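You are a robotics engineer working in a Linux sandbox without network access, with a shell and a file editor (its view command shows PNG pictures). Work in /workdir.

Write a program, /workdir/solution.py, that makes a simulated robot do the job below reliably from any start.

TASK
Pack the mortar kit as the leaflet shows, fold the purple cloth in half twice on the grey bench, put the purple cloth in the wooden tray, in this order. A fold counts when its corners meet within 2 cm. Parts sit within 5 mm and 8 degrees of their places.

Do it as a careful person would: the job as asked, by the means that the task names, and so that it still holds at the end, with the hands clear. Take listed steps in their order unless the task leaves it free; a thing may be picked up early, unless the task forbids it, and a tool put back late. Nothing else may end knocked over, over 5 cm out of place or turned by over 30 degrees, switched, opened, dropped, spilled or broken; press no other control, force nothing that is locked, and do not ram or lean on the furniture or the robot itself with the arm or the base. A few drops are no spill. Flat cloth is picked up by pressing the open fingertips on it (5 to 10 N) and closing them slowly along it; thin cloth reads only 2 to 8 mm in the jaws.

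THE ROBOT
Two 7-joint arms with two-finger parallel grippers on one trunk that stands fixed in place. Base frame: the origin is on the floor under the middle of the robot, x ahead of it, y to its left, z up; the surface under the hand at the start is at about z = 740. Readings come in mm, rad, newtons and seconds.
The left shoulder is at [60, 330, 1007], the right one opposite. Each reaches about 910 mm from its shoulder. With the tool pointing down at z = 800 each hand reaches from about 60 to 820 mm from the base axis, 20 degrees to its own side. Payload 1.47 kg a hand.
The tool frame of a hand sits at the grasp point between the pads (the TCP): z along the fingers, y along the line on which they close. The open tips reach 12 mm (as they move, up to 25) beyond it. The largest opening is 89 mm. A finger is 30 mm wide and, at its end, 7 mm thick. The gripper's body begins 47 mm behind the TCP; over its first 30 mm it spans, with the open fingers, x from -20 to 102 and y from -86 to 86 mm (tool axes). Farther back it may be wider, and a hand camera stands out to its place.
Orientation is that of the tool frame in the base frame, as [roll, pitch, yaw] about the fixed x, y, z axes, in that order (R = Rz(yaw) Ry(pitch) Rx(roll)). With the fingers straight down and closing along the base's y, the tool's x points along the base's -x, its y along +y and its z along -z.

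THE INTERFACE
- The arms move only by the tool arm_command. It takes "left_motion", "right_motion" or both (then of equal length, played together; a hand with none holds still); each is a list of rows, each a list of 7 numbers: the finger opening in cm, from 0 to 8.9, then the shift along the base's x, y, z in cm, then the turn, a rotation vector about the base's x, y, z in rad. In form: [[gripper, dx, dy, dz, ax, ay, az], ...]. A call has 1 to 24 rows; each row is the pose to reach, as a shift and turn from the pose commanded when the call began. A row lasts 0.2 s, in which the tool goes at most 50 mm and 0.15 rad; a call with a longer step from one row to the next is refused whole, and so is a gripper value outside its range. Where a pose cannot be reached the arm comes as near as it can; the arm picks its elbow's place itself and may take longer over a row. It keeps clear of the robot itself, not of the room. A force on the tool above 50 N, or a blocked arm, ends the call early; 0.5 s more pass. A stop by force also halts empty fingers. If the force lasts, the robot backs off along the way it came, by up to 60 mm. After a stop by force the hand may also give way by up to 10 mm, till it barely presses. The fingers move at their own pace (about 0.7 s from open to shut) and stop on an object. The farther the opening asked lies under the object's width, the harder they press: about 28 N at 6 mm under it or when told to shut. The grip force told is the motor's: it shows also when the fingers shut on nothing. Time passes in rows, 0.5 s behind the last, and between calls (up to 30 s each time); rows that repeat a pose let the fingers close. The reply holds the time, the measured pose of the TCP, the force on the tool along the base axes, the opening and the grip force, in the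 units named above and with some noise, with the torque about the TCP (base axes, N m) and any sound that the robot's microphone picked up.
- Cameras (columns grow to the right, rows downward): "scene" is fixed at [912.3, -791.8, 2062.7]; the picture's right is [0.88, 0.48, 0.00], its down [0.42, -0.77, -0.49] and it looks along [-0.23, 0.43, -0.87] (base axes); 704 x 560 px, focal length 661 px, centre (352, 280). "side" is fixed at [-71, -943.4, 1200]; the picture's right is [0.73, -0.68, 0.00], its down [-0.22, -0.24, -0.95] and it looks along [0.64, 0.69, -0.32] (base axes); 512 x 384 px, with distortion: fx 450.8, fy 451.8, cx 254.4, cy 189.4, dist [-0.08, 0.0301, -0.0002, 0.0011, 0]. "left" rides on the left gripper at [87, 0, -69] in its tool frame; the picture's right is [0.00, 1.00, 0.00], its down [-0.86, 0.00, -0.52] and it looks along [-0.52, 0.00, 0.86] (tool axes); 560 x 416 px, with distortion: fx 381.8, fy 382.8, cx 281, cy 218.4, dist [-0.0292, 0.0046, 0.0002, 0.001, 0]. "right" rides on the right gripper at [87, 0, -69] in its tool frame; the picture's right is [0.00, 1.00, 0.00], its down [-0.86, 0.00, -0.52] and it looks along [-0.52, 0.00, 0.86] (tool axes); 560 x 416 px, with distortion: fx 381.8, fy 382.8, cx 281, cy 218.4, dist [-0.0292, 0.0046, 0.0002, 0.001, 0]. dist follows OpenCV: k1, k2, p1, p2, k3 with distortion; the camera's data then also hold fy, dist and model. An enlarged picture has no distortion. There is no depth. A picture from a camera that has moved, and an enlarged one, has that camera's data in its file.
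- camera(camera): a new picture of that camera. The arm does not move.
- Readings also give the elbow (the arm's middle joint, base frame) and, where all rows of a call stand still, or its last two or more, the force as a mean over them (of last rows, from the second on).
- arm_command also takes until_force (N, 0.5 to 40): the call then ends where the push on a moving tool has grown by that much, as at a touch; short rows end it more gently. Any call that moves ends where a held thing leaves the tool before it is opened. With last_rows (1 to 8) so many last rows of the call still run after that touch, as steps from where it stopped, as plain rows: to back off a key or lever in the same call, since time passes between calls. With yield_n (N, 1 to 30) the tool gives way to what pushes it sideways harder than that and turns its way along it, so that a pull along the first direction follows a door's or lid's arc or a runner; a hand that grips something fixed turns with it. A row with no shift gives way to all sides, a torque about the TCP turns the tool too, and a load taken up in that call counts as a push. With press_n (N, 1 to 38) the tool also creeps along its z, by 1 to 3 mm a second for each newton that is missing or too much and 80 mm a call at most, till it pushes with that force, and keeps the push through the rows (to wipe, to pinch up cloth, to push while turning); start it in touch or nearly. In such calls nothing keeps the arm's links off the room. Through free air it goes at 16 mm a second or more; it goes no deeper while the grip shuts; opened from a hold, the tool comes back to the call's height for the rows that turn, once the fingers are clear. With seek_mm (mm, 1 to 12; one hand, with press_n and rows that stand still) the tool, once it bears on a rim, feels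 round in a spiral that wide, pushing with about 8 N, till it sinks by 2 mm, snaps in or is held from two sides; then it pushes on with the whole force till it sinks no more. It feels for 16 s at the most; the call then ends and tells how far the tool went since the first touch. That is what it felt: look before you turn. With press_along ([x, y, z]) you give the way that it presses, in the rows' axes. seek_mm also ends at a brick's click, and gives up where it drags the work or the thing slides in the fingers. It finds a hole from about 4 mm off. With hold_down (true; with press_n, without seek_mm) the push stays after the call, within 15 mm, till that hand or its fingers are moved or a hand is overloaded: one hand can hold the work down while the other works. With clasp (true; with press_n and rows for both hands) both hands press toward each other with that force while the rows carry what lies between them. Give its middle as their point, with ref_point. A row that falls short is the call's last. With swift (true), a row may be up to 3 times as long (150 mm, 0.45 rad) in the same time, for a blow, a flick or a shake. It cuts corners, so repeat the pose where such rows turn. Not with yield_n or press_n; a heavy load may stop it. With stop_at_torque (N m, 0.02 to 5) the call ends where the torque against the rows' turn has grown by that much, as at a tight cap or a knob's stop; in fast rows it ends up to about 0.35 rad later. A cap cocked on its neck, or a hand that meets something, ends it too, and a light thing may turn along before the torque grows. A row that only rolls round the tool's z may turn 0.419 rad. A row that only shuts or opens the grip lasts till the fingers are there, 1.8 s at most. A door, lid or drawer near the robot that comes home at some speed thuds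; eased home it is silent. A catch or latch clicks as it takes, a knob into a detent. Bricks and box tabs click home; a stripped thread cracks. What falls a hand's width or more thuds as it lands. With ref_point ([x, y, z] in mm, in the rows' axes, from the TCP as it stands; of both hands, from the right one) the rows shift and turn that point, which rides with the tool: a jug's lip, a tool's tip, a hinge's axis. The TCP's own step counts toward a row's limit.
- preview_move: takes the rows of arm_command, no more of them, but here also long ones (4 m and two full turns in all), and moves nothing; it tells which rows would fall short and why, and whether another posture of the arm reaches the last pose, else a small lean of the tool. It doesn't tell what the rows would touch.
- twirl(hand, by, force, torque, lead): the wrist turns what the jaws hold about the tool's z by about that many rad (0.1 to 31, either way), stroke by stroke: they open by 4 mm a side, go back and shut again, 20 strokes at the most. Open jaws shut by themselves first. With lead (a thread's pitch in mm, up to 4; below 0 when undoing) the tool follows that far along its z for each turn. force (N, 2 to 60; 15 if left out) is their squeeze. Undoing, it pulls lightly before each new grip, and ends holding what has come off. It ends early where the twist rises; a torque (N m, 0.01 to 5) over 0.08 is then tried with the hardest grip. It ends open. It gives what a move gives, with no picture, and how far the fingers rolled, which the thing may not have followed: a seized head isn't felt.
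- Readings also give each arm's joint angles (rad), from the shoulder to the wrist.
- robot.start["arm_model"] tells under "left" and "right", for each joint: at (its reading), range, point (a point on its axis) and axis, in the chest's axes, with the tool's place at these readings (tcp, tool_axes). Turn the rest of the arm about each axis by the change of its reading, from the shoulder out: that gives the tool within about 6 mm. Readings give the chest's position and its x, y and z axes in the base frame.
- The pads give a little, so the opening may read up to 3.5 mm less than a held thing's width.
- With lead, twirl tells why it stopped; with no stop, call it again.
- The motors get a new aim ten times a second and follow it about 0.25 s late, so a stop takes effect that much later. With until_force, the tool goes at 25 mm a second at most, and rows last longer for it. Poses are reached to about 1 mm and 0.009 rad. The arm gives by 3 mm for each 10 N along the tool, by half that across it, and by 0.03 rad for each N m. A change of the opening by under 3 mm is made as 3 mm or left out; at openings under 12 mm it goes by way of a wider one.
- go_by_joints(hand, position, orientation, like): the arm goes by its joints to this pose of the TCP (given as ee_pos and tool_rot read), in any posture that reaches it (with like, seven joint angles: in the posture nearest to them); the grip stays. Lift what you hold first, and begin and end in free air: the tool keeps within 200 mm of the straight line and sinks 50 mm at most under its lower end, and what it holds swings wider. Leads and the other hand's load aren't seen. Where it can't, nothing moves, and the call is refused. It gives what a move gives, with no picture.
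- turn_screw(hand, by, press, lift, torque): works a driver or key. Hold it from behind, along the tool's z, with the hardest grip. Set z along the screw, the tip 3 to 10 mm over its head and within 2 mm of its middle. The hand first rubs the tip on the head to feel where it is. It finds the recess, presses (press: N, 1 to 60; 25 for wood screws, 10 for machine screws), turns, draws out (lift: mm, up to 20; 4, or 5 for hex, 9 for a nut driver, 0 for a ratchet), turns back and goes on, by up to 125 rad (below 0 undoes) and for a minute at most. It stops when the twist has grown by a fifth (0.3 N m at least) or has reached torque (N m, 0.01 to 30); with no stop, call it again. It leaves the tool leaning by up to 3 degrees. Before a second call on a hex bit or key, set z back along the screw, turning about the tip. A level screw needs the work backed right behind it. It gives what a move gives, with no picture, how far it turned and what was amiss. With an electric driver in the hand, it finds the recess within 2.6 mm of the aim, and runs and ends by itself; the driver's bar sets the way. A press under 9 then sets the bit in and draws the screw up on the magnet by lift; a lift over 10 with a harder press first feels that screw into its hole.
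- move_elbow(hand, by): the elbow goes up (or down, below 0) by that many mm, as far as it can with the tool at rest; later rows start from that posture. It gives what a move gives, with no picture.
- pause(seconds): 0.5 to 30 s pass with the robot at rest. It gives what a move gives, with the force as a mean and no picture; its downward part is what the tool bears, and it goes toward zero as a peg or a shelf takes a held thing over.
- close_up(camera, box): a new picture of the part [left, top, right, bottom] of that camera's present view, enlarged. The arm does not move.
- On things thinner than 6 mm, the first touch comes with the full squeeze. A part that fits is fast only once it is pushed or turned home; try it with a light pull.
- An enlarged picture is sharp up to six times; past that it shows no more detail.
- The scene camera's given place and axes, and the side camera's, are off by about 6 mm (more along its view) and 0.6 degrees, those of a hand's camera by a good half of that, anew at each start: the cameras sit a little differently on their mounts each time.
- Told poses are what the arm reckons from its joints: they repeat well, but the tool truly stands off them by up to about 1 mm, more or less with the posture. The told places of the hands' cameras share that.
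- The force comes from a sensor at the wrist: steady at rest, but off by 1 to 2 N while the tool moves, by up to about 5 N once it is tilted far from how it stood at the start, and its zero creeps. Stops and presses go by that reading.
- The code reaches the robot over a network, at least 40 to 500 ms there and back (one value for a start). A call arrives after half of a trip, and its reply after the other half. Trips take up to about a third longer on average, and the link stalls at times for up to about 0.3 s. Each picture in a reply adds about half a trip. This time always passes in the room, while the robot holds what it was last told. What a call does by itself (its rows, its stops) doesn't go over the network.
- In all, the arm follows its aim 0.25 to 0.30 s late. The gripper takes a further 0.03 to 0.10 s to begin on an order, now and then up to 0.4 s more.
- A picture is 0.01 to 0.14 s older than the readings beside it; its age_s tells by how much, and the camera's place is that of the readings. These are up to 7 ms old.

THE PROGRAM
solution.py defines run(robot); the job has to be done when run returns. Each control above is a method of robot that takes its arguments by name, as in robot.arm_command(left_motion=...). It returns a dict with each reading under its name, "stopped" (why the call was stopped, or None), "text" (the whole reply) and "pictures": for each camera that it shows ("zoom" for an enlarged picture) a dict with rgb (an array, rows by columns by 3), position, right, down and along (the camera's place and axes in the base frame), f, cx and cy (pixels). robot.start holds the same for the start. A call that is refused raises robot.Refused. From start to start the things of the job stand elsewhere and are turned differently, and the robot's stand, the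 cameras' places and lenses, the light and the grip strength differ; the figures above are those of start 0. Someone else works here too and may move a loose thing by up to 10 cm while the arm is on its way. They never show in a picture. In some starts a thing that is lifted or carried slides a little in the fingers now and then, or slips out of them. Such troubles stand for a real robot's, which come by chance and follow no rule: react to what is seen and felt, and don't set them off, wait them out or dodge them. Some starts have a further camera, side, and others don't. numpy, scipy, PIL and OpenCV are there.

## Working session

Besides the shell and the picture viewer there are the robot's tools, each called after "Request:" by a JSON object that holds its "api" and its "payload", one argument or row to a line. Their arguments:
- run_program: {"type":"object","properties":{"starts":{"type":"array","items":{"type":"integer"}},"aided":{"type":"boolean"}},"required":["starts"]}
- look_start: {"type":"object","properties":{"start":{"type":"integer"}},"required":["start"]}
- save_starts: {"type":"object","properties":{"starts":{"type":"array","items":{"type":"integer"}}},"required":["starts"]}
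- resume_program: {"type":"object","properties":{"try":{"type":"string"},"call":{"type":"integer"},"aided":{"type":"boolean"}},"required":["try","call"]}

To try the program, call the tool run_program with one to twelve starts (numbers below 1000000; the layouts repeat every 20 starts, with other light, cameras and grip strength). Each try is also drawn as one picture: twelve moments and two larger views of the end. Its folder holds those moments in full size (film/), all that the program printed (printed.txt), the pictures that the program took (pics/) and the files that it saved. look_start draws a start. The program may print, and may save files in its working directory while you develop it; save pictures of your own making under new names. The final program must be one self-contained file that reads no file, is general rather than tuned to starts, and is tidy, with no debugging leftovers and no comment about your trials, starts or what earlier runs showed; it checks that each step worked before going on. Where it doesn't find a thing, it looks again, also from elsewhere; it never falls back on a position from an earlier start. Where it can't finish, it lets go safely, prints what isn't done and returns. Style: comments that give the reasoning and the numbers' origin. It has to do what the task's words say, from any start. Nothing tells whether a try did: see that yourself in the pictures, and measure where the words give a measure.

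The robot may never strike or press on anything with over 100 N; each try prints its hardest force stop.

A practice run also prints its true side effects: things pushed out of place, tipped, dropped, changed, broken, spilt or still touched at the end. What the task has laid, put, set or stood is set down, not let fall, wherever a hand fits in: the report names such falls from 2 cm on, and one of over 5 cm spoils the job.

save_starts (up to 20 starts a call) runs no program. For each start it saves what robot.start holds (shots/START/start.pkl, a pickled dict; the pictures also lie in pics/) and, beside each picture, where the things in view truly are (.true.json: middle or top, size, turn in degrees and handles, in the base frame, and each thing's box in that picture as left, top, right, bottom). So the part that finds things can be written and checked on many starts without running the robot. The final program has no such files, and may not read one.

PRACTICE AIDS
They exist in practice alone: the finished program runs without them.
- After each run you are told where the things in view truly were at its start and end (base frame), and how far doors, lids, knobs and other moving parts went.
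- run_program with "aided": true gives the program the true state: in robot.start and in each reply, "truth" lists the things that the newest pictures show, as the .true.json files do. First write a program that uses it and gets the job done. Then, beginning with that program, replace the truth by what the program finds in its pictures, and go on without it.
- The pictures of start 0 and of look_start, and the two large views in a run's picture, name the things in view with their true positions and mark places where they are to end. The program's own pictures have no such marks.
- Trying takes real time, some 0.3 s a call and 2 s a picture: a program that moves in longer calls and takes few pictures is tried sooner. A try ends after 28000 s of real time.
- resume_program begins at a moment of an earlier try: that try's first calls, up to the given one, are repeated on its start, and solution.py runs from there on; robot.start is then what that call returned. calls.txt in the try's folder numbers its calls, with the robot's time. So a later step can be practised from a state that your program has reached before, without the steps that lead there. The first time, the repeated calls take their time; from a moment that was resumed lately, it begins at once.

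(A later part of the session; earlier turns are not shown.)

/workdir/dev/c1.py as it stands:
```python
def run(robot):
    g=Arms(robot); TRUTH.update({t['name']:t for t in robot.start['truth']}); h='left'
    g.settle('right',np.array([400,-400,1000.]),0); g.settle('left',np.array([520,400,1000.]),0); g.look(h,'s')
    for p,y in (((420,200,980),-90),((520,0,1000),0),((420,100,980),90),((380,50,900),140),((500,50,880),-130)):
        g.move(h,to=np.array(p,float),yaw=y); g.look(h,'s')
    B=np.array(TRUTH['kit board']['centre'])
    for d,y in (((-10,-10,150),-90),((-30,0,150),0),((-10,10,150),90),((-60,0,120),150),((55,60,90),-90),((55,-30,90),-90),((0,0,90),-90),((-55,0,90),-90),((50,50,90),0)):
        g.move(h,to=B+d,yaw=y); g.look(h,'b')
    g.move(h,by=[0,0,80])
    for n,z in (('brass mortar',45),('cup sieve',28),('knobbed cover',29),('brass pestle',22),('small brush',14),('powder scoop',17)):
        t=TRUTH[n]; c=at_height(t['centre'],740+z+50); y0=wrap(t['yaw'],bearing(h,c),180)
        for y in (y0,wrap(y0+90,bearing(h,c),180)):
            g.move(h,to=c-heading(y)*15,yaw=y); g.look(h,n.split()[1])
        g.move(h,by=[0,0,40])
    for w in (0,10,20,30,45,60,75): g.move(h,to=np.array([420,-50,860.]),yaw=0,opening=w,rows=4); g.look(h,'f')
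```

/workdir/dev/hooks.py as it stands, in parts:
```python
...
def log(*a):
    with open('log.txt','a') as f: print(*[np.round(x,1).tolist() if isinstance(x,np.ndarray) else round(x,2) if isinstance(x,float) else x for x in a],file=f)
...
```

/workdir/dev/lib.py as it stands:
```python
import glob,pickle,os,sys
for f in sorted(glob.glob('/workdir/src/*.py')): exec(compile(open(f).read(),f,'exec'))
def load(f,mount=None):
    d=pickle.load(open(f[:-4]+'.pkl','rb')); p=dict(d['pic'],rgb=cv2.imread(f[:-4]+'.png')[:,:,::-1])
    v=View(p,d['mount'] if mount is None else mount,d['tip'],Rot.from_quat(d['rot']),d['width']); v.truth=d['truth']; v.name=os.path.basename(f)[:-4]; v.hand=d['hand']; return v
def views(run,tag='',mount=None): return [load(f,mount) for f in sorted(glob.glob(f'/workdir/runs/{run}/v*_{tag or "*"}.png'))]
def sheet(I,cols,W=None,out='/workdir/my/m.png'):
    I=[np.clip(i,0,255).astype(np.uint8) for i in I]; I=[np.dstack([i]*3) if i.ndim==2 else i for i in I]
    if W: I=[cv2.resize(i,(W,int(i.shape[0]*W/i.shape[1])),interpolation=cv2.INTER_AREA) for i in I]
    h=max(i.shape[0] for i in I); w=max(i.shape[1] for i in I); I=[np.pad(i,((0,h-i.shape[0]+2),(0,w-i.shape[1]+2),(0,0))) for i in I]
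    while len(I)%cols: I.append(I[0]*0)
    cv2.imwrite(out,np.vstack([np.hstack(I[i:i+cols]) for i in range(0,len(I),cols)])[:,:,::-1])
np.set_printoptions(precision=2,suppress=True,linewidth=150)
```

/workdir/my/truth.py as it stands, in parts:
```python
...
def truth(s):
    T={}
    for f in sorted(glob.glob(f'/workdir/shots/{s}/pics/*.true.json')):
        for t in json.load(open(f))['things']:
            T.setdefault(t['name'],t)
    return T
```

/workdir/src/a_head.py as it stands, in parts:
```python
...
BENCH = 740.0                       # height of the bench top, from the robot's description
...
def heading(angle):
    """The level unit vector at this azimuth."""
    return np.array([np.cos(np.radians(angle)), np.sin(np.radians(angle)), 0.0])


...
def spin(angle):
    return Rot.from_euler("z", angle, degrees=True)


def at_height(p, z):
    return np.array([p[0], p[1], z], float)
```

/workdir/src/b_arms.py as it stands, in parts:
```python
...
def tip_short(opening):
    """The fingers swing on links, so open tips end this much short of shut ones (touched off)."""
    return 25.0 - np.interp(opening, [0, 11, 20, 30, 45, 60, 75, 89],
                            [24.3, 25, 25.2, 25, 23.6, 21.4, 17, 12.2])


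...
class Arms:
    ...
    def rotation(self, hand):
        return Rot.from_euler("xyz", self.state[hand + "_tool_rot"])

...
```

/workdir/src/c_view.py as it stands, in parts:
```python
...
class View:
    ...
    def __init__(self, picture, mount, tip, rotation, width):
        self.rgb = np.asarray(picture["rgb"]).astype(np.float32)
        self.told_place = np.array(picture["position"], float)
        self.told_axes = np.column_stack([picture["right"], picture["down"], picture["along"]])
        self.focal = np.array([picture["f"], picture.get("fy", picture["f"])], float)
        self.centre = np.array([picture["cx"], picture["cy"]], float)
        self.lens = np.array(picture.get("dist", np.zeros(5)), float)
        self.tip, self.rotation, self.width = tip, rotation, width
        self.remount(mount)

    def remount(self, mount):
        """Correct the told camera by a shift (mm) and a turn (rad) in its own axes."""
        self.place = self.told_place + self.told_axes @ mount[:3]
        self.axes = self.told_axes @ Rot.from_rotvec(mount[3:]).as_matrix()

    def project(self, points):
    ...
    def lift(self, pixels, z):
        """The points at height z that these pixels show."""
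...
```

View /workdir/my/m.png

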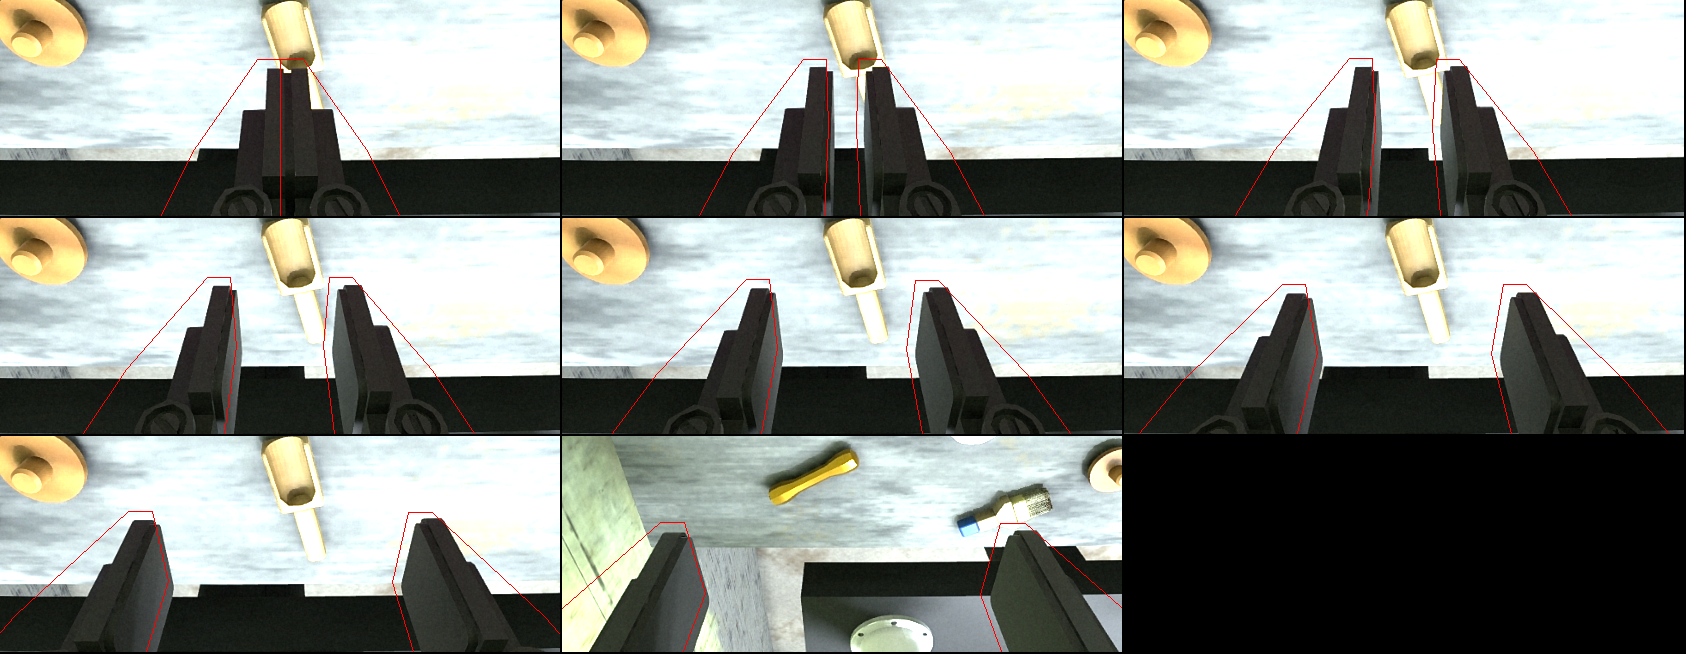

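```bash
cd /workdir; cat >> src/c_view.py <<'E'
    def free(self):
        """The pixels that the fingers do not hide (a finger is 30 wide and thickens from 7)."""
        mask = np.ones(self.rgb.shape[:2], np.uint8)
        outline = np.array([(15, -1, 0), (15, 8, 0), (-15, -1, 0), (-15, 8, 0), (15, 16, -22),
                            (-15, -1, -60), (15, -1, -60), (15, 22, -60)], float)
        for side in (-1, 1):
            finger = (outline + [0, self.width / 2, -tip_short(self.width)]) * [1, side, 1]
            pixels = self.project(self.tip + self.rotation.apply(finger))
            cv2.fillConvexPoly(mask, cv2.convexHull(pixels.astype(np.int32)), 0)
        return cv2.erode(mask, np.ones((5, 5), np.uint8))

    def chart(self, grid, z):
        """The picture redrawn on a level grid at height z, and where that shows anything."""
        pixels = self.project(grid.points(z)).astype(np.float32)
        seen = cv2.remap(self.free(), pixels, None, cv2.INTER_NEAREST, borderValue=0) > 0
        return cv2.remap(self.rgb, pixels, None, cv2.INTER_LINEAR), seen


class Grid:
    """Level cells between two corners; rows run along x, columns along y."""

    def __init__(self, low, high, step):
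        self.low, self.step = np.array(low[:2], float), step
        self.shape = tuple(int(n) + 1 for n in (np.array(high[:2]) - self.low) / step)

    def place(self, cells, z):
        xy = self.low + self.step * np.asarray(cells, float)
        return np.concatenate([xy, np.full(xy.shape[:-1] + (1,), z)], -1)

    def points(self, z):
        return self.place(np.moveaxis(np.indices(self.shape), 0, -1), z)

    def cell(self, points):
        return (np.asarray(points, float)[..., :2] - self.low) / self.step


def blur(image, sigma):
    return cv2.GaussianBlur(image.astype(np.float32), (0, 0), sigma)


E
cat > src/d_calib.py <<'E'
# ---------------------------------------------------------------------------- calibration
# A hand camera sits some 3.5 mm and 0.35 degrees off its told place, more than the parts'
# clearance.  The bench's grain must look the same from every pose, which gives the error.

def grain_matches(views, search):
    """Pixels that show the same spot of the bench: (view, pixel, view, pixel, weight) tuples."""
    grid, half = Grid((200, -700), (900, 700), 1.25), 14
    charts = []
    for view in views:
        rgb, seen = view.chart(grid, BENCH)
        near = np.linalg.norm(grid.points(BENCH) - view.place, axis=2) < 1.5 * (view.place[2] - BENCH)
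        # Only the bench is both grey and flat; parts, cloth and board stand above it.
        smooth = blur(rgb, 2) + 5
        grey = (smooth.max(2) < 1.35 * smooth.min(2)) & (smooth.min(2) > 25)
        light = np.log(rgb.mean(2) + 10)
        window = np.ones((2 * half + 1,) * 2, np.uint8)
        charts.append((blur(light, 1) - blur(light, 6),
                       cv2.erode((seen & near & grey).astype(np.uint8), window, borderValue=0) > 0))
    matches, wide = [], half + search
    for i, (first, good_first) in enumerate(charts):
        for j, (second, good_second) in enumerate(charts[:i]):
            both = np.zeros(grid.shape, bool)
            both[wide:-wide:half, wide:-wide:half] = (good_first & good_second)[wide:-wide:half, wide:-wide:half]
            found = []
            for r, c in np.argwhere(both):
                fit = cv2.matchTemplate(second[r - wide:r + wide + 1, c - wide:c + wide + 1],
                                        first[r - half:r + half + 1, c - half:c + half + 1], cv2.TM_CCOEFF_NORMED)
                u, v = np.unravel_index(fit.argmax(), fit.shape)
                if fit[u, v] < 0.75 or not (0 < u < 2 * search and 0 < v < 2 * search):
                    continue
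                # A parabola through the peak gives its place and how sharp it is each way.
                s = fit[u - 1:u + 2, v - 1:v + 2].astype(float)
                cross = (s[0, 2] + s[2, 0] - s[0, 0] - s[2, 2]) / 4
                curve = np.array([[2 * s[1, 1] - s[0, 1] - s[2, 1], cross], [cross, 2 * s[1, 1] - s[1, 0] - s[1, 2]]])
                if np.linalg.eigvalsh(curve)[0] > 0.004:
                    peak = np.linalg.solve(curve, [(s[2, 1] - s[0, 1]) / 2, (s[1, 2] - s[1, 0]) / 2])
                    found.append(((r, c), (r + u - search, c + v - search) + peak,
                                  np.linalg.cholesky(curve / np.trace(curve))))
            if len(found) >= 5:
                here, there, weight = map(np.array, zip(*found))
                matches.append((views[i], views[i].project(grid.place(here, BENCH)),
                                views[j], views[j].project(grid.place(there, BENCH)), weight))
    return matches


def calibrate(views):
    """The camera's correction, with the number of matches and their middle misfit in mm."""
    spread = np.array([3.5] * 3 + [0.006] * 3)

    def misfit(mount):
        for view in views:
            view.remount(mount * spread)
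        gaps = [np.einsum("ni,nij->nj", (a.lift(p, BENCH) - b.lift(q, BENCH))[:, :2], weight)
                for a, p, b, q, weight in matches]
        return np.r_[np.concatenate(gaps).ravel(), 0.15 * mount]

    mount = np.zeros(6)
    for search, scale in ((10, 1.5), (3, 0.3)):
        matches = grain_matches(views, search)
        if not matches:
            return np.zeros(6), 0, np.inf
        mount = optimize.least_squares(misfit, mount, loss="cauchy", f_scale=scale).x
        gaps = misfit(mount)[:-6]
    return mount * spread, len(gaps) // 2, float(np.median(np.abs(gaps)))


E
cat > /tmp/a.py <<'E'
exec(open('/workdir/dev/lib.py').read())
import time
A=views('029_start21')
for nm,V in (('s',A[:6]),('s3',A[:3]),('s4',A[:4]),('s2-5',A[2:6]),('b',A[6:15]),('p',A[15:27]),('all',A[:27])):
    for v in V: v.remount(np.zeros(6))
    t=time.time(); m,n,e=calibrate(V); 
    v=A[17]; v.remount(m); 
    print(nm,m[:3],np.degrees(m[3:]),n,round(e,3),round(time.time()-t,1), v.lift([[280,200]],760),v.lift([[100,100]],760))
np.save('/tmp/m21.npy',m)
E
python3 /tmp/a.py
```

```text
s [-1.32 -0.32 -0.35] [ 0.23 -0.08  0.37] 542 0.131 2.9 [[439.88 276.08 760.  ]] [[475.04 352.41 760.  ]]
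s3 [-1.93 -0.81  0.07] [0.15 0.03 0.38] 179 0.063 1.3 [[440.11 276.41 760.  ]] [[475.15 352.43 760.  ]]
s4 [-2.13 -0.77 -0.14] [0.18 0.03 0.38] 277 0.095 1.8 [[440.13 276.6  760.  ]] [[475.21 352.71 760.  ]]
s2-5 [-1.1  -0.35 -0.86] [ 0.22 -0.11  0.27] 316 0.143 1.7 [[439.93 275.98 760.  ]] [[475.09 352.6  760.  ]]
b [-1.19 -0.59  0.01] [ 0.25 -0.16  0.51] 88 0.152 3.6 [[440.22 276.22 760.  ]] [[475.49 352.22 760.  ]]
p [-1.67 -0.93  0.11] [ 0.14 -0.02  0.33] 134 0.089 5.7 [[440.22 276.3  760.  ]] [[475.19 352.33 760.  ]]
all [-1.6  -0.59  0.03] [ 0.2  -0.04  0.38] 2034 0.148 14.6 [[440.05 276.26 760.  ]] [[475.12 352.35 760.  ]]
```

```bash
cd /workdir; cat > /tmp/a.py <<'E'
exec(open('/workdir/dev/lib.py').read())
m=np.load('/tmp/m21.npy'); A=views('029_start21',mount=m)
T=A[6].truth['kit board']; print(T)
B=np.array(T['centre'])
g=Grid(B[:2]-[100,120],B[:2]+[100,120],0.2)
I=[]
for v in A[6:15]:
    im,s=v.chart(g,768); im[~s]=np.nan; I.append(im)
im=np.nan_to_num(np.nanmedian(I,0))*1.7
im=np.clip(im,0,255).astype(np.uint8).copy()
for x in range(-100,101,10):
    cv2.line(im,(0,(x+100)*5),(12,(x+100)*5),(255,255,0)); cv2.putText(im,str(x),(14,(x+100)*5+4),0,.4,(255,255,0))
for y in range(-120,121,10):
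    cv2.line(im,((y+120)*5,0),((y+120)*5,12),(255,255,0)); cv2.putText(im,str(y),((y+120)*5-12,24),0,.4,(255,255,0))
sheet([im],1)
E
python3 /tmp/a.py 2>&1 | grep -v Warn
```

```text
{'name': 'kit board', 'centre': [587.0, 278.0, 754.0], 'size': [215.0, 178.0, 28.0], 'yaw': -90.0, 'tilt': 0, 'foot_top_z': [740.0, 768.0]}
```

View /workdir/my/m.png

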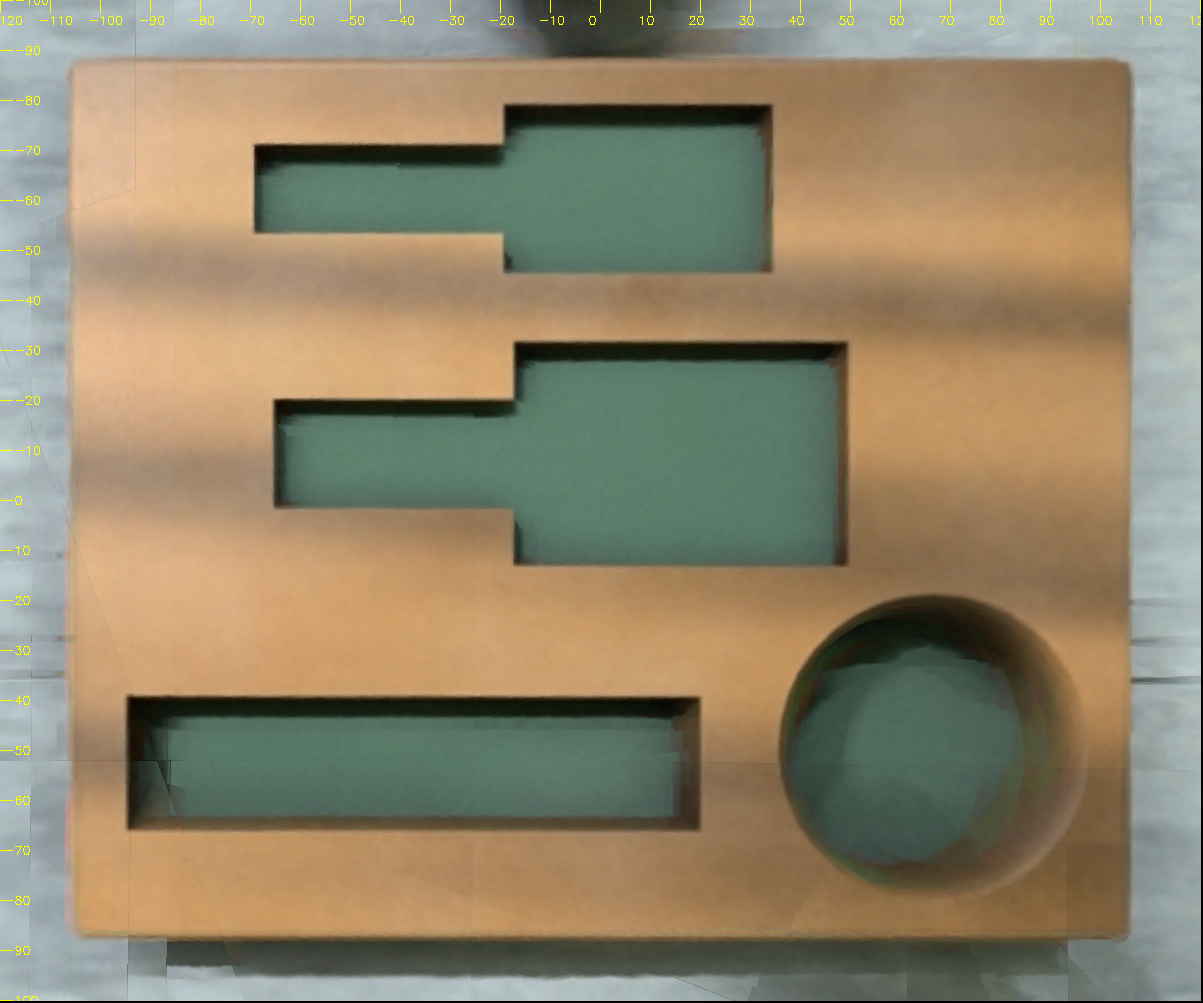

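```bash
cd /workdir
cat > /tmp/a.py <<'E'
exec(open('/workdir/dev/lib.py').read())
m=np.load('/tmp/m21.npy'); A=views('029_start21',mount=m)
I=[]
for n,z,k in (('brass pestle',11,21),('small brush',14,23),('powder scoop',17,25)):
  for v in A[k:k+2]:
    T=v.truth[n]; print(T)
    c=np.array(T['centre']); S=6
    a,b=np.meshgrid(np.arange(-65,65,1/S),np.arange(-30,30,1/S))
    P=at_height(c,740+z)+a[...,None]*heading(T['yaw'])-b[...,None]*heading(T['yaw']+90)
    im=cv2.remap(v.rgb,v.project(P).astype(np.float32),None,cv2.INTER_CUBIC)
    im=np.clip(im*1.3,0,255).astype(np.uint8).copy()
    for x in range(-60,61,10): cv2.line(im,((x+65)*S,0),((x+65)*S,10),(255,0,0)); cv2.putText(im,str(x),((x+65)*S-10,22),0,.4,(255,0,0))
    for y in range(-20,21,10): cv2.line(im,(0,(30-y)*S),(10,(30-y)*S),(255,0,0)); cv2.putText(im,str(y),(12,(30-y)*S+4),0,.4,(255,0,0))
    print(spin(-T['yaw']).apply(v.place-at_height(c,740)))
    I.append(im)
sheet(I,2)
for n in ('brass mortar','cup sieve','knobbed cover'): print([v.truth[n] for v in A if n in v.truth][0])
E
python3 /tmp/a.py 2>&1 | grep -v Warn
```

```text
{'name': 'brass pestle', 'centre': [371.0, 436.0, 751.0], 'size': [110.0, 22.0, 22.0], 'yaw': -60.0, 'tilt': 0, 'foot_top_z': [740.0, 762.0]}
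[ 73.87   1.49 165.45]
{'name': 'brass pestle', 'centre': [371.0, 436.0, 751.0], 'size': [110.0, 22.0, 22.0], 'yaw': -60.0, 'tilt': 0, 'foot_top_z': [740.0, 762.0]}
[  0.18  71.98 166.07]
{'name': 'small brush', 'centre': [315.0, 214.0, 747.0], 'size': [108.0, 42.0, 14.0], 'yaw': 116.0, 'tilt': 0, 'foot_top_z': [740.0, 754.0]}
[-72.52  -2.62 158.15]
{'name': 'small brush', 'centre': [315.0, 214.0, 747.0], 'size': [108.0, 42.0, 14.0], 'yaw': 116.0, 'tilt': 0, 'foot_top_z': [740.0, 754.0]}
[  1.28 -72.55 157.57]
{'name': 'powder scoop', 'centre': [346.0, -62.0, 748.0], 'size': [100.0, 30.0, 17.0], 'yaw': -166.0, 'tilt': 0, 'foot_top_z': [740.0, 757.0]}
[-72.04  -1.69 160.07]
{'name': 'powder scoop', 'centre': [346.0, -62.0, 748.0], 'size': [100.0, 30.0, 17.0], 'yaw': -166.0, 'tilt': 0, 'foot_top_z': [740.0, 757.0]}
[ -1.59  72.84 160.36]
{'name': 'brass mortar', 'centre': [526.0, 528.0, 762.0], 'size': [56.0, 56.0, 45.0], 'yaw': -14.0, 'tilt': 0, 'foot_top_z': [740.0, 785.0]}
{'name': 'cup sieve', 'centre': [450.0, 276.0, 754.0], 'size': [56.0, 56.0, 28.0], 'yaw': 8.0, 'tilt': 0, 'foot_top_z': [740.0, 768.0]}
{'name': 'knobbed cover', 'centre': [378.0, 105.0, 754.0], 'size': [56.0, 56.0, 29.0], 'yaw': 73.0, 'tilt': 0, 'foot_top_z': [740.0, 769.0]}
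```

View /workdir/my/m.png

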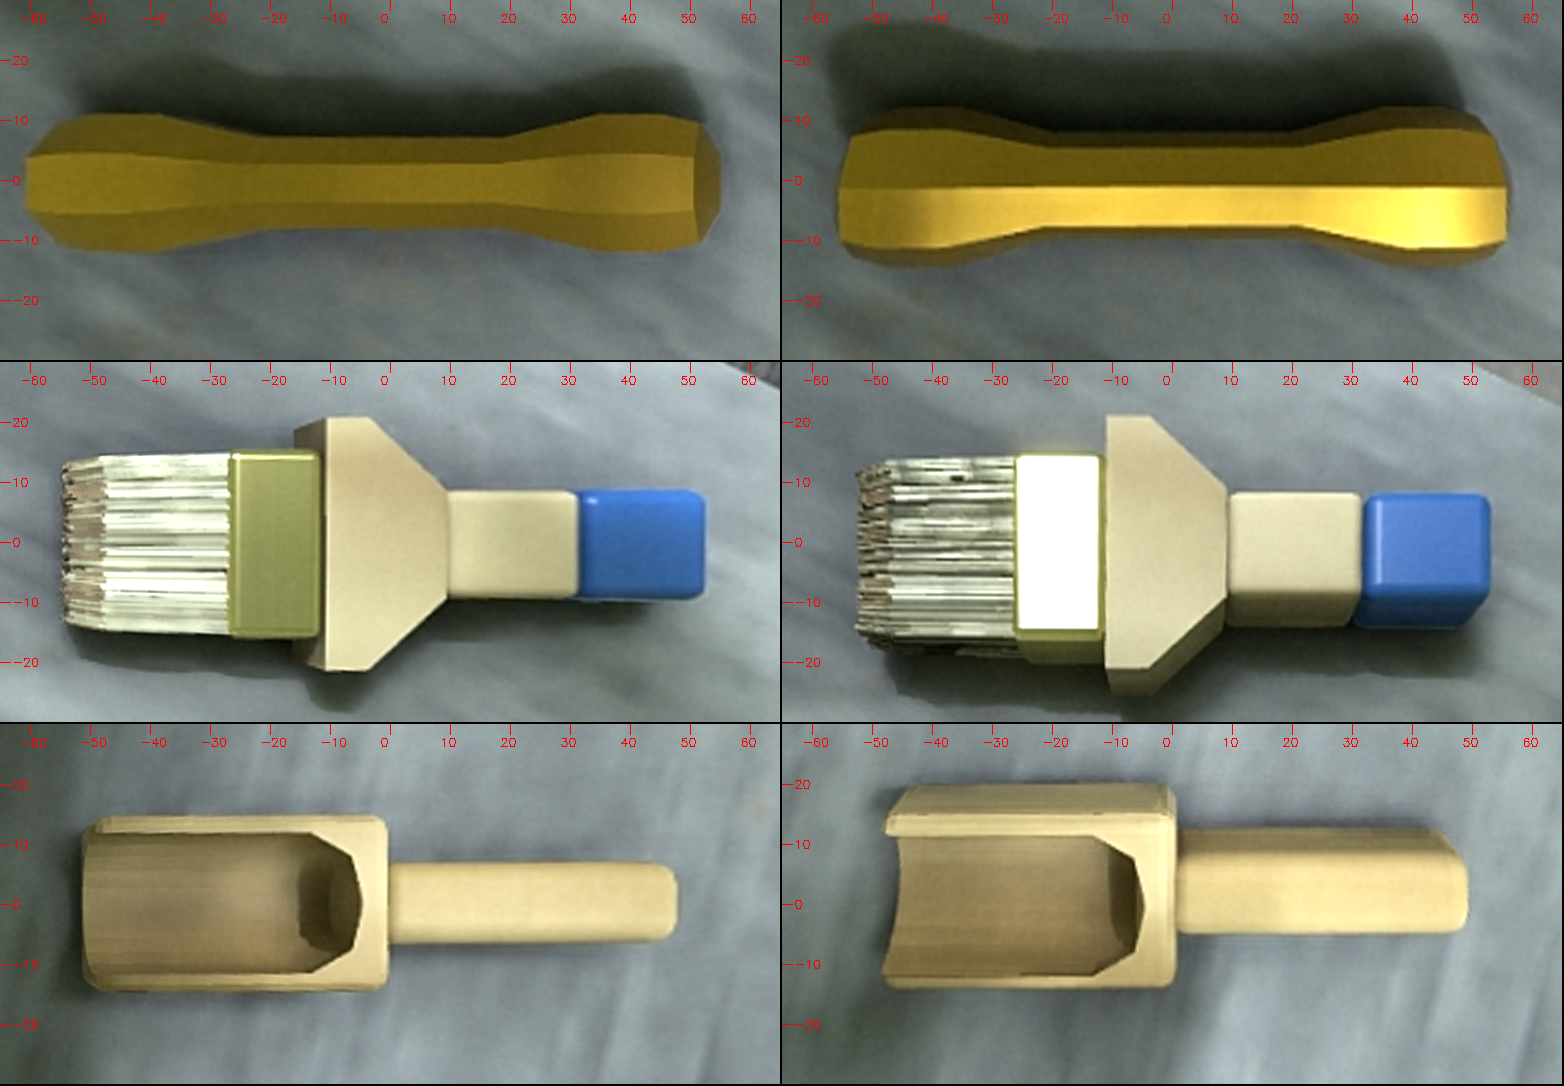

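```bash
cd /workdir; cat > src/e_shapes.py <<'E'
# ---------------------------------------------------------------------------- shapes
# Things are located by laying their known outlines over a picture's edges.  The sizes were
# measured in calibrated pictures.  A shape's origin is the middle of its underside.

def ring(radius, z, at=(0.0, 0.0)):
    turns = np.linspace(0, 2 * np.pi, 49)
    return np.c_[at[0] + radius * np.cos(turns), at[1] + radius * np.sin(turns), np.full(49, z)]


def drum(radius, low, high):
    return np.r_[ring(radius, low), ring(radius, high)]


def contour(profile, z, at=(0.0, 0.0)):
    """The closed outline of something symmetric about its length, from (x, half width) pairs."""
    side = np.array(profile, float)
    loop = np.r_[side, side[::-1] * [1, -1], side[:1]] + at
    return np.c_[loop, np.full(len(loop), z)]


def block(profile, low, high):
    return np.r_[contour(profile, low), contour(profile, high)]


def octagonal(profile):
    """A stretch of the pestle, from (x, half width across the flats) pairs."""
    turns = np.radians(22.5 + 45 * np.arange(8))
    return np.array([(x, 1.082 * r * np.cos(t), 11 + 1.082 * r * np.sin(t)) for x, r in profile for t in turns])


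class Shape:
    """Convex solids, which show their common silhouette, and lines that always show from above."""

    def __init__(self, solids=(), lines=()):
        self.solids, self.lines = list(solids), list(lines)

    def outline(self, view, place, turn, spacing=2.0):
        """Points on the visible edges, and the edges' directions, in the shape's own axes."""
        hulls, strokes = [], [(line, None) for line in self.lines]
        for k, solid in enumerate(self.solids):
            pixels = view.project(place + turn.apply(solid)).astype(np.float32)
            order = cv2.convexHull(pixels, returnPoints=False)[:, 0]
            hulls.append(pixels[order])
            strokes.append((solid[np.r_[order, order[0]]], k))
        points, directions = [], []
        for stroke, own in strokes:
            way = np.r_[0, np.cumsum(np.linalg.norm(np.diff(stroke, axis=0), axis=1) + 1e-6)]
            stops = np.arange(spacing / 2, way[-1], spacing)
            leg = np.searchsorted(way, stops) - 1
            along = (stroke[leg + 1] - stroke[leg]) / (way[leg + 1] - way[leg])[:, None]
            spots = stroke[leg] + along * (stops - way[leg])[:, None]
            keep = np.ones(len(spots), bool)
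            if own is not None:
                pixels = view.project(place + turn.apply(spots))
                for hull in hulls[:own] + hulls[own + 1:]:
                    keep &= [cv2.pointPolygonTest(hull, (u, v), True) < -0.5 for u, v in pixels]
            points.append(spots[keep])
            directions.append(along[keep])
        return np.concatenate(points), np.concatenate(directions)


def edge_support(view, points, directions, sigma):
    """How clearly (0 to 1) an edge runs through each point; NaN where the view cannot tell."""
    pixels = view.project(points)
    along = view.project(points + 0.5 * directions) - pixels
    along /= np.linalg.norm(along, axis=-1, keepdims=True) + 1e-9
    tensor = cv2.remap(view.edges(sigma), pixels.reshape(-1, points.shape[-2], 2).astype(np.float32), None,
                       cv2.INTER_LINEAR, borderValue=(np.nan,) * 3).reshape(pixels.shape[:-1] + (3,))
    xx, xy, yy = np.moveaxis(tensor, -1, 0)
    u, v = along[..., 0], along[..., 1]
    across = np.sqrt(np.maximum(xx * v * v - 2 * xy * u * v + yy * u * u, 0))
    lengthwise = np.sqrt(np.maximum(xx * u * u + 2 * xy * u * v + yy * v * v, 0))
    strength = np.maximum(across - lengthwise, 0)
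    return strength / (strength + 0.08)       # half marks for a step of about a fifth in colour


def fit(shape, views, posed, ranges, hidden=None):
    """Search the pose that puts a shape's outline on the edges in the views.

    posed(q) gives the shape's place and turn for the unknowns q, which are searched from
    -range to +range; a unit of each should move the outline by about 1 mm.
    hidden(view, pixels) may tell which pixels something else covers.
    Returns the unknowns and the mean support of the outline.
    """
    ranges = np.array(ranges, float)

    def outlines(q, spacing):
        found = []
        for view in views:
            place, turn = posed(q)
            points, directions = shape.outline(view, place, turn, spacing)
            if hidden:
                shown = ~hidden(view, view.project(place + turn.apply(points)))
                points, directions = points[shown], directions[shown]
            if len(points):
                found.append((view, points, directions))
        return found

    def support(trials, edges, width):
        poses = [posed(q) for q in trials]
        places = np.array([place for place, _ in poses])[:, None]
        turns = np.array([turn.as_matrix().T for _, turn in poses])
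        marks = [np.full((len(trials), 1), np.nan)]
        for view, points, directions in edges:
            scale = view.focal[0] / np.linalg.norm(places[0] - view.place)
            sigma = max(1, int(round(width * scale)))
            marks.append(edge_support(view, places + points @ turns, directions @ turns, sigma))
        return np.concatenate(marks, axis=1)

    def score(trials, edges, width):
        return np.nan_to_num(support(trials, edges, width), nan=0.25).mean(axis=1)

    # A grid of at most about 1500 poses on blurred edges, then a climb on sharper and sharper ones.
    step = max(1.5, (np.prod(2 * ranges + 1) / 1500) ** (1 / len(ranges)))
    axes = [np.linspace(-r, r, 2 * int(np.ceil(r / step)) + 1) for r in ranges]
    trials = np.stack(np.meshgrid(*axes), -1).reshape(-1, len(ranges))
    q = trials[score(trials, outlines(0 * ranges, 4.0), step / 2).argmax()]
    moves = np.stack(np.meshgrid(*[[0, -1, 1]] * len(ranges)), -1).reshape(-1, len(ranges)) * (ranges > 0)
    while step > 0.15:
        step /= 2
        edges = outlines(q, 2.0)
        for _ in range(4):
            best = score(q + moves * step, edges, step / 2).argmax()
            q = q + moves[best] * step
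            if best == 0:
                break
    marks = support([q], edges, 0)[0]
    seen = np.isfinite(marks)
    return q, float(marks[seen].mean()) if seen.mean() > 0.4 else 0.0


E
python3 - <<'E'
s=open('/workdir/src/c_view.py').read()
s=s.replace("""        self.remount(mount)

    def remount""","""        self.tensors = {}
        self.remount(mount)

    def remount""")
s=s.replace('''    def chart(self, grid, z):''','''    def edges(self, sigma):
        """The colour gradient's products xx, xy and yy; NaN on the fingers.

        Logarithms make it independent of the light.  Hue counts double, as shadows change it little.
        """
        if sigma not in self.tensors:
            log = np.log(blur(self.rgb, sigma) + 15)
            mean = log.mean(axis=2, keepdims=True)
            dy, dx = np.gradient((mean + 2 * (log - mean)) * sigma / np.sqrt(3), axis=(0, 1))
            tensor = np.dstack([(dx * dx).sum(2), (dx * dy).sum(2), (dy * dy).sum(2)]).astype(np.float32)
            tensor[self.free() == 0] = np.nan
            self.tensors[sigma] = tensor
        return self.tensors[sigma]

    def chart(self, grid, z):''')
open('/workdir/src/c_view.py','w').write(s)
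E
cat > src/f_kit.py <<'E'
# ---------------------------------------------------------------------------- the kit
# Long parts lie along their own x, with the handle toward +x.  The board's x runs toward the
# pockets' handle ends and its y from the scoop's pocket toward the pestle's.

BRUSH_TOP = [(-11, 21), (-3.5, 21), (9.5, 9), (53.5, 9)]
SHAPES = {
    "mortar": Shape([drum(28, 0, 45)], [ring(28, 45), ring(23.5, 45)]),
    "sieve": Shape([drum(28, 12, 28)], [ring(28, 28), ring(19.5, 28)]),
    "cover": Shape([drum(28, 6, 12)], [ring(9.5, 29)]),
    "pestle": Shape([octagonal([(20 * s, 7.3), (37 * s, 11), (50 * s, 11), (55 * s, 8)]) for s in (-1, 1)]
                    + [octagonal([(-21, 7.3), (21, 7.3)])]),
    "brush": Shape([block([(9, 9), (53.5, 9)], 1, 13), block(BRUSH_TOP[:3], 0, 14),
                    block([(-53.5, 14.5), (-10, 15)], 2, 12)], [contour(BRUSH_TOP, 14)]),
    "scoop": Shape([block([(-49, 15), (0, 15)], 2, 16), block([(-1, 7), (50, 7)], 2, 13)],
                   [contour([(-48, 12), (-13, 12), (-6, 8), (-4.5, 0)], 17)[:-1]]),
}


E
cat >> dev/lib.py <<'E'
NAMES=dict(mortar='brass mortar',sieve='cup sieve',cover='knobbed cover',pestle='brass pestle',brush='small brush',scoop='powder scoop',board='kit board')
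def overlay(v,shape,place,turn,S=3,R=None,gain=1.2):
    pts,_=shape.outline(v,place,turn); px=v.project(place+turn.apply(pts)); c=(px.max(0)+px.min(0))/2; R=R or (px.max(0)-px.min(0)).max()/2+15; S=200/R
    M=np.array([[S,0,200-S*c[0]],[0,S,200-S*c[1]]]); im=np.clip(cv2.warpAffine(v.rgb,M,(400,400),flags=cv2.INTER_CUBIC)*gain,0,255).astype(np.uint8)
    for p in px: cv2.circle(im,tuple(np.round((M@[*p,1])*4).astype(int)),4,(255,0,0),-1,cv2.LINE_AA,2)
    return im
E
cat > /tmp/a.py <<'E'
exec(open('/workdir/dev/lib.py').read())
import time
m=np.load('/tmp/m21.npy'); A=views('029_start21',mount=m)
I=[]
for k,n in enumerate(SHAPES):
  for v in A[15+2*k:17+2*k]:
    T=v.truth[NAMES[n]]; c=at_height(T['centre'],740)+[3,-4,0]; t=time.time()
    posed=lambda q:(c+[q[0],q[1],0],spin(T['yaw']+q[2]*1.3))
    q,s=fit(SHAPES[n],[v],posed,[10,10,0 if k<3 else 8])
    print(n,q+[3,-4,0],round(s,2),round(time.time()-t,2))
    I.append(overlay(v,SHAPES[n],*posed(q)))
sheet(I,4)
E
python3 /tmp/a.py 2>&1 | grep -v Warn
```

```text
mortar [-0.54 -0.09  0.  ] 0.65 0.1
mortar [-0.51 -0.37  0.  ] 0.68 0.07
sieve [-0.54  0.19  0.  ] 0.73 0.11
sieve [-0.33  0.75  0.  ] 0.52 0.1
cover [0.33 0.57 0.  ] 0.56 0.09
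cover [0.14 0.47 0.  ] 0.54 0.08
pestle [-0.55  0.47  0.  ] 0.65 0.16
pestle [ 0.52 -1.52  0.32] 0.55 0.15
brush [ 0.2   0.15 -0.11] 0.59 0.19
brush [-0.01 -0.24 -0.21] 0.53 0.2
scoop [-0.01 -0.35  0.21] 0.55 0.16
scoop [-0.44  0.15  0.  ] 0.48 0.17
```

View /workdir/my/m.png

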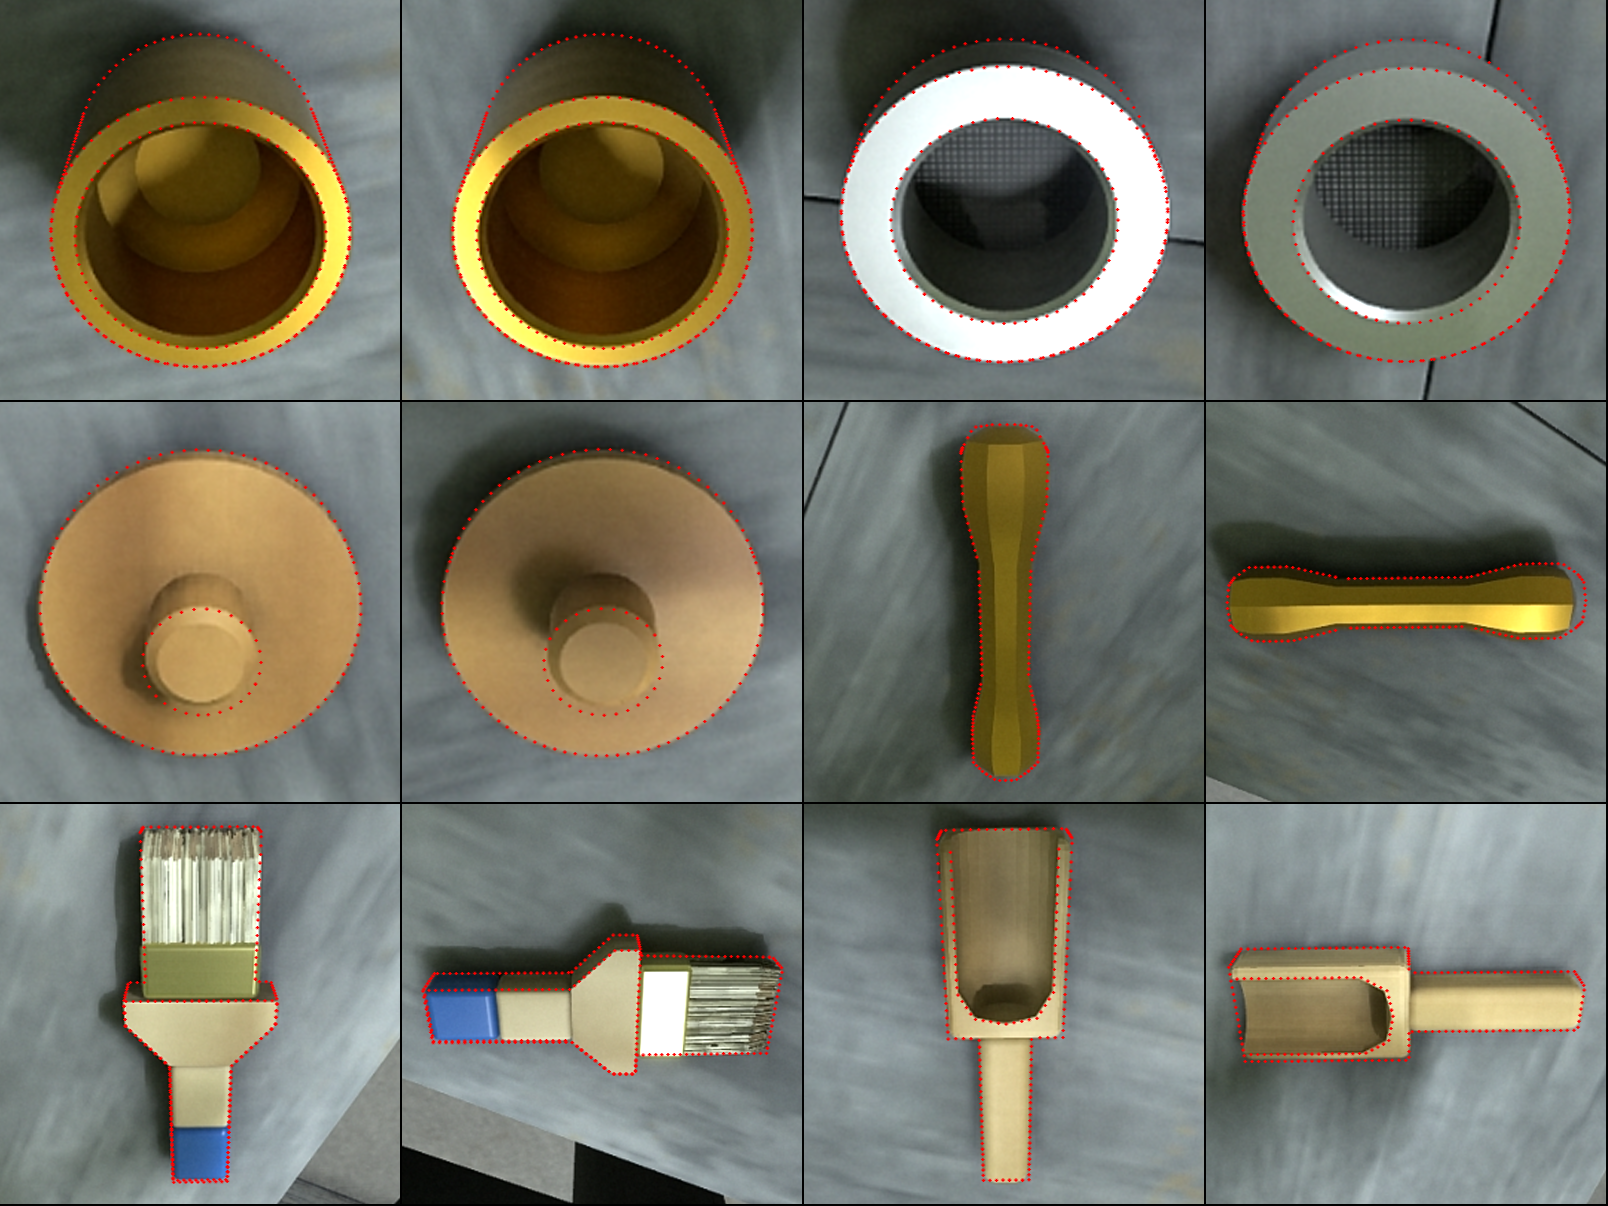

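```bash
cd /workdir; cat > /tmp/a.py <<'E'
exec(open('/workdir/dev/lib.py').read())
m=np.load('/tmp/m21.npy'); A=views('029_start21',mount=m)
B=np.array([587,278,740.])
def tune(make,p0,V,place,yaw,steps=(1,0.5,0.25),move=True):
    p=np.r_[p0,0,0].astype(float)
    def sc(p):
        sh=make(p[:-2]); o=[]; pl=place+[p[-2],p[-1],0]
        for v in V:
            P,D=sh.outline(v,pl,spin(yaw),1.0); o.append(edge_support(v,pl+spin(yaw).apply(P),spin(yaw).apply(D),1))
        return np.nanmean(np.concatenate(o))
    b=sc(p)
    for st in steps:
        for it in range(6):
            ch=False
            for i in range(len(p)-(0 if move else 2)):
                for d in (st,-st):
                    q=p.copy(); q[i]+=d; s=sc(q)
                    if s>b: b=s;p=q;ch=True
            if not ch: break
    return p,round(b,3)
V=A[6:15]
# board frame: x -> -Y, y -> +X
pk=dict(scoop=lambda p,z:contour([(p[0],p[3]),(p[1],p[3]),(p[1],p[4]),(p[2],p[4])],z,(0,p[5])),)
mk=pk['scoop']
for n,p in (('scoop',[-34.6,19.2,69.2,16.9,8.9,-62.3]),('brush',[-49.6,17.2,65.3,22.5,10.9,-9.3]),('pestle',[-20.1,30,94.6,13.4,13.4,52.6])):
    r=tune(lambda p:Shape([],[mk(p,28)]),p,V,B,-90,move=False); print(n,r)
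    o=[]
    for z in np.arange(2,27,1.):
        sh=Shape([],[mk(r[0],z)]); s=[]
        for v in V:
            P,D=sh.outline(v,B,spin(-90),1.0); s.append(edge_support(v,B+spin(-90).apply(P),spin(-90).apply(D),1))
        o.append(np.nanmean(np.concatenate(s)))
    print(np.round(np.array(o)*100).astype(int), 2+np.argmax(o[:-2]))
r=tune(lambda p:Shape([],[ring(p[0],28,p[1:])]),[30.7,-66.8,49],V,B,-90,move=False); print(r)
for z in (4,6,8,10,12,14): print(z,tune(lambda p:Shape([],[ring(p[0],z,r[0][1:3])]),[29],V,B,-90,move=False))
print('edge',tune(lambda p:Shape([block([(-p[0],p[1]),(p[0],p[1])],0,p[2])]),[107,88.5,27],V,B,-90))
def Vs(n): return [v for v in A[:27] if NAMES[n] in v.truth]
def pl(n): T=Vs(n)[0].truth[NAMES[n]]; return at_height(T['centre'],740),T['yaw']
print('pestle',tune(lambda p:Shape([octagonal([(p[0] * s, p[1]), (p[2] * s, 11), (p[3] * s, 11), (p[4]*s,p[5]),(55 * s, p[6])]) for s in (-1, 1)]+ [octagonal([(-21, p[1]), (21, p[1])])]),[20,7.3,37,48,53,8,2],Vs('pestle'),*pl('pestle')))
print('cover',tune(lambda p:Shape([drum(p[0],p[1],p[2])],[ring(p[3],29)]),[28,7,12,7.5],Vs('cover'),*pl('cover')))
print('sieve',tune(lambda p:Shape([drum(p[0],p[1],28)],[ring(p[0],28),ring(p[2],28),ring(p[3],p[4])]),[28,12,19.5,18,26.5],Vs('sieve'),*pl('sieve')))
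print('mortar',tune(lambda p:Shape([drum(p[0],p[1],45)],[ring(p[0],45),ring(p[2],45),ring(p[3],p[4])]),[28,0,23.5,22,43.5],Vs('mortar'),*pl('mortar')))
E
python3 /tmp/a.py 2>&1 | grep -v Warn
```

```text
scoop (array([-34.1 ,  19.2 ,  69.2 ,  16.65,   8.65, -62.3 ,   0.  ,   0.  ]), np.float64(0.713))
[14 14 13 13 13 14 15 15 16 17 19 20 21 23 25 26 29 33 36 39 41 44 48 51 58] 24
brush (array([-49.35,  17.2 ,  65.3 ,  22.25,  10.65,  -9.3 ,   0.  ,   0.  ]), np.float64(0.705))
[16 16 16 16 16 17 17 17 18 19 20 21 23 26 29 31 34 37 40 43 46 50 53 56 61] 24
pestle (array([-19.6 ,  22.  ,  94.6 ,  13.15,  13.15,  52.6 ,   0.  ,   0.  ]), np.float64(0.732))
[ 9  9  9 11 12 13 14 15 15 16 16 18 20 22 25 30 37 43 46 45 44 45 47 53 63] 24
(array([ 30.7 , -66.55,  49.75,   0.  ,   0.  ]), np.float64(0.53))
4 (array([35.,  0.,  0.]), np.float64(0.208))
6 (array([33.25,  0.  ,  0.  ]), np.float64(0.226))
8 (array([31.,  0.,  0.]), np.float64(0.266))
10 (array([29.75,  0.  ,  0.  ]), np.float64(0.317))
12 (array([29.,  0.,  0.]), np.float64(0.372))
14 (array([28.,  0.,  0.]), np.float64(0.389))
edge (array([106.75,  88.25,  26.75,  -0.5 ,   0.  ]), np.float64(0.608))
Traceback (most recent call last):
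  File "/tmp/a.py", line 39, in <module>
    print('pestle',tune(lambda p:Shape([octagonal([(p[0] * s, p[1]), (p[2] * s, 11), (p[3] * s, 11), (p[4]*s,p[5]),(55 * s, p[6])]) for s in (-1, 1)]+ [octagonal([(-21, p[1]), (21, p[1])])]),[20,7.3,37,48,53,8,2],Vs('pestle'),*pl('pestle')))
                   ~~~~^^^^^^^^^^^^^^^^^^^^^^^^^^^^^^^^^^^^^^^^^^^^^^^^^^^^^^^^^^^^^^^^^^^^^^^^^^^^^^^^^^^^^^^^^^^^^^^^^^^^^^^^^^^^^^^^^^^^^^^^^^^^^^^^^^^^^^^^^^^^^^^^^^^^^^^^^^^^^^^^^^^^^^^^^^^^^^^^^^^^^^^^^^^^^^^^^^^^^^^^^^^^^^^^^^^^^^^^^
  File "/tmp/a.py", line 11, in tune
    b=sc(p)
  File "/tmp/a.py", line 9, in sc
    P,D=sh.outline(v,pl,spin(yaw),1.0); o.append(edge_support(v,pl+spin(yaw).apply(P),spin(yaw).apply(D),1))
        ~~~~~~~~~~^^^^^^^^^^^^^^^^^^^^
  File "/workdir/src/e_shapes.py", line 56, in outline
    keep &= [cv2.pointPolygonTest(hull, (u, v), True) < -0.5 for u, v in pixels]
TypeError: ufunc 'bitwise_and' not supported for the input types, and the inputs could not be safely coerced to any supported types according to the casting rule ''safe''
```

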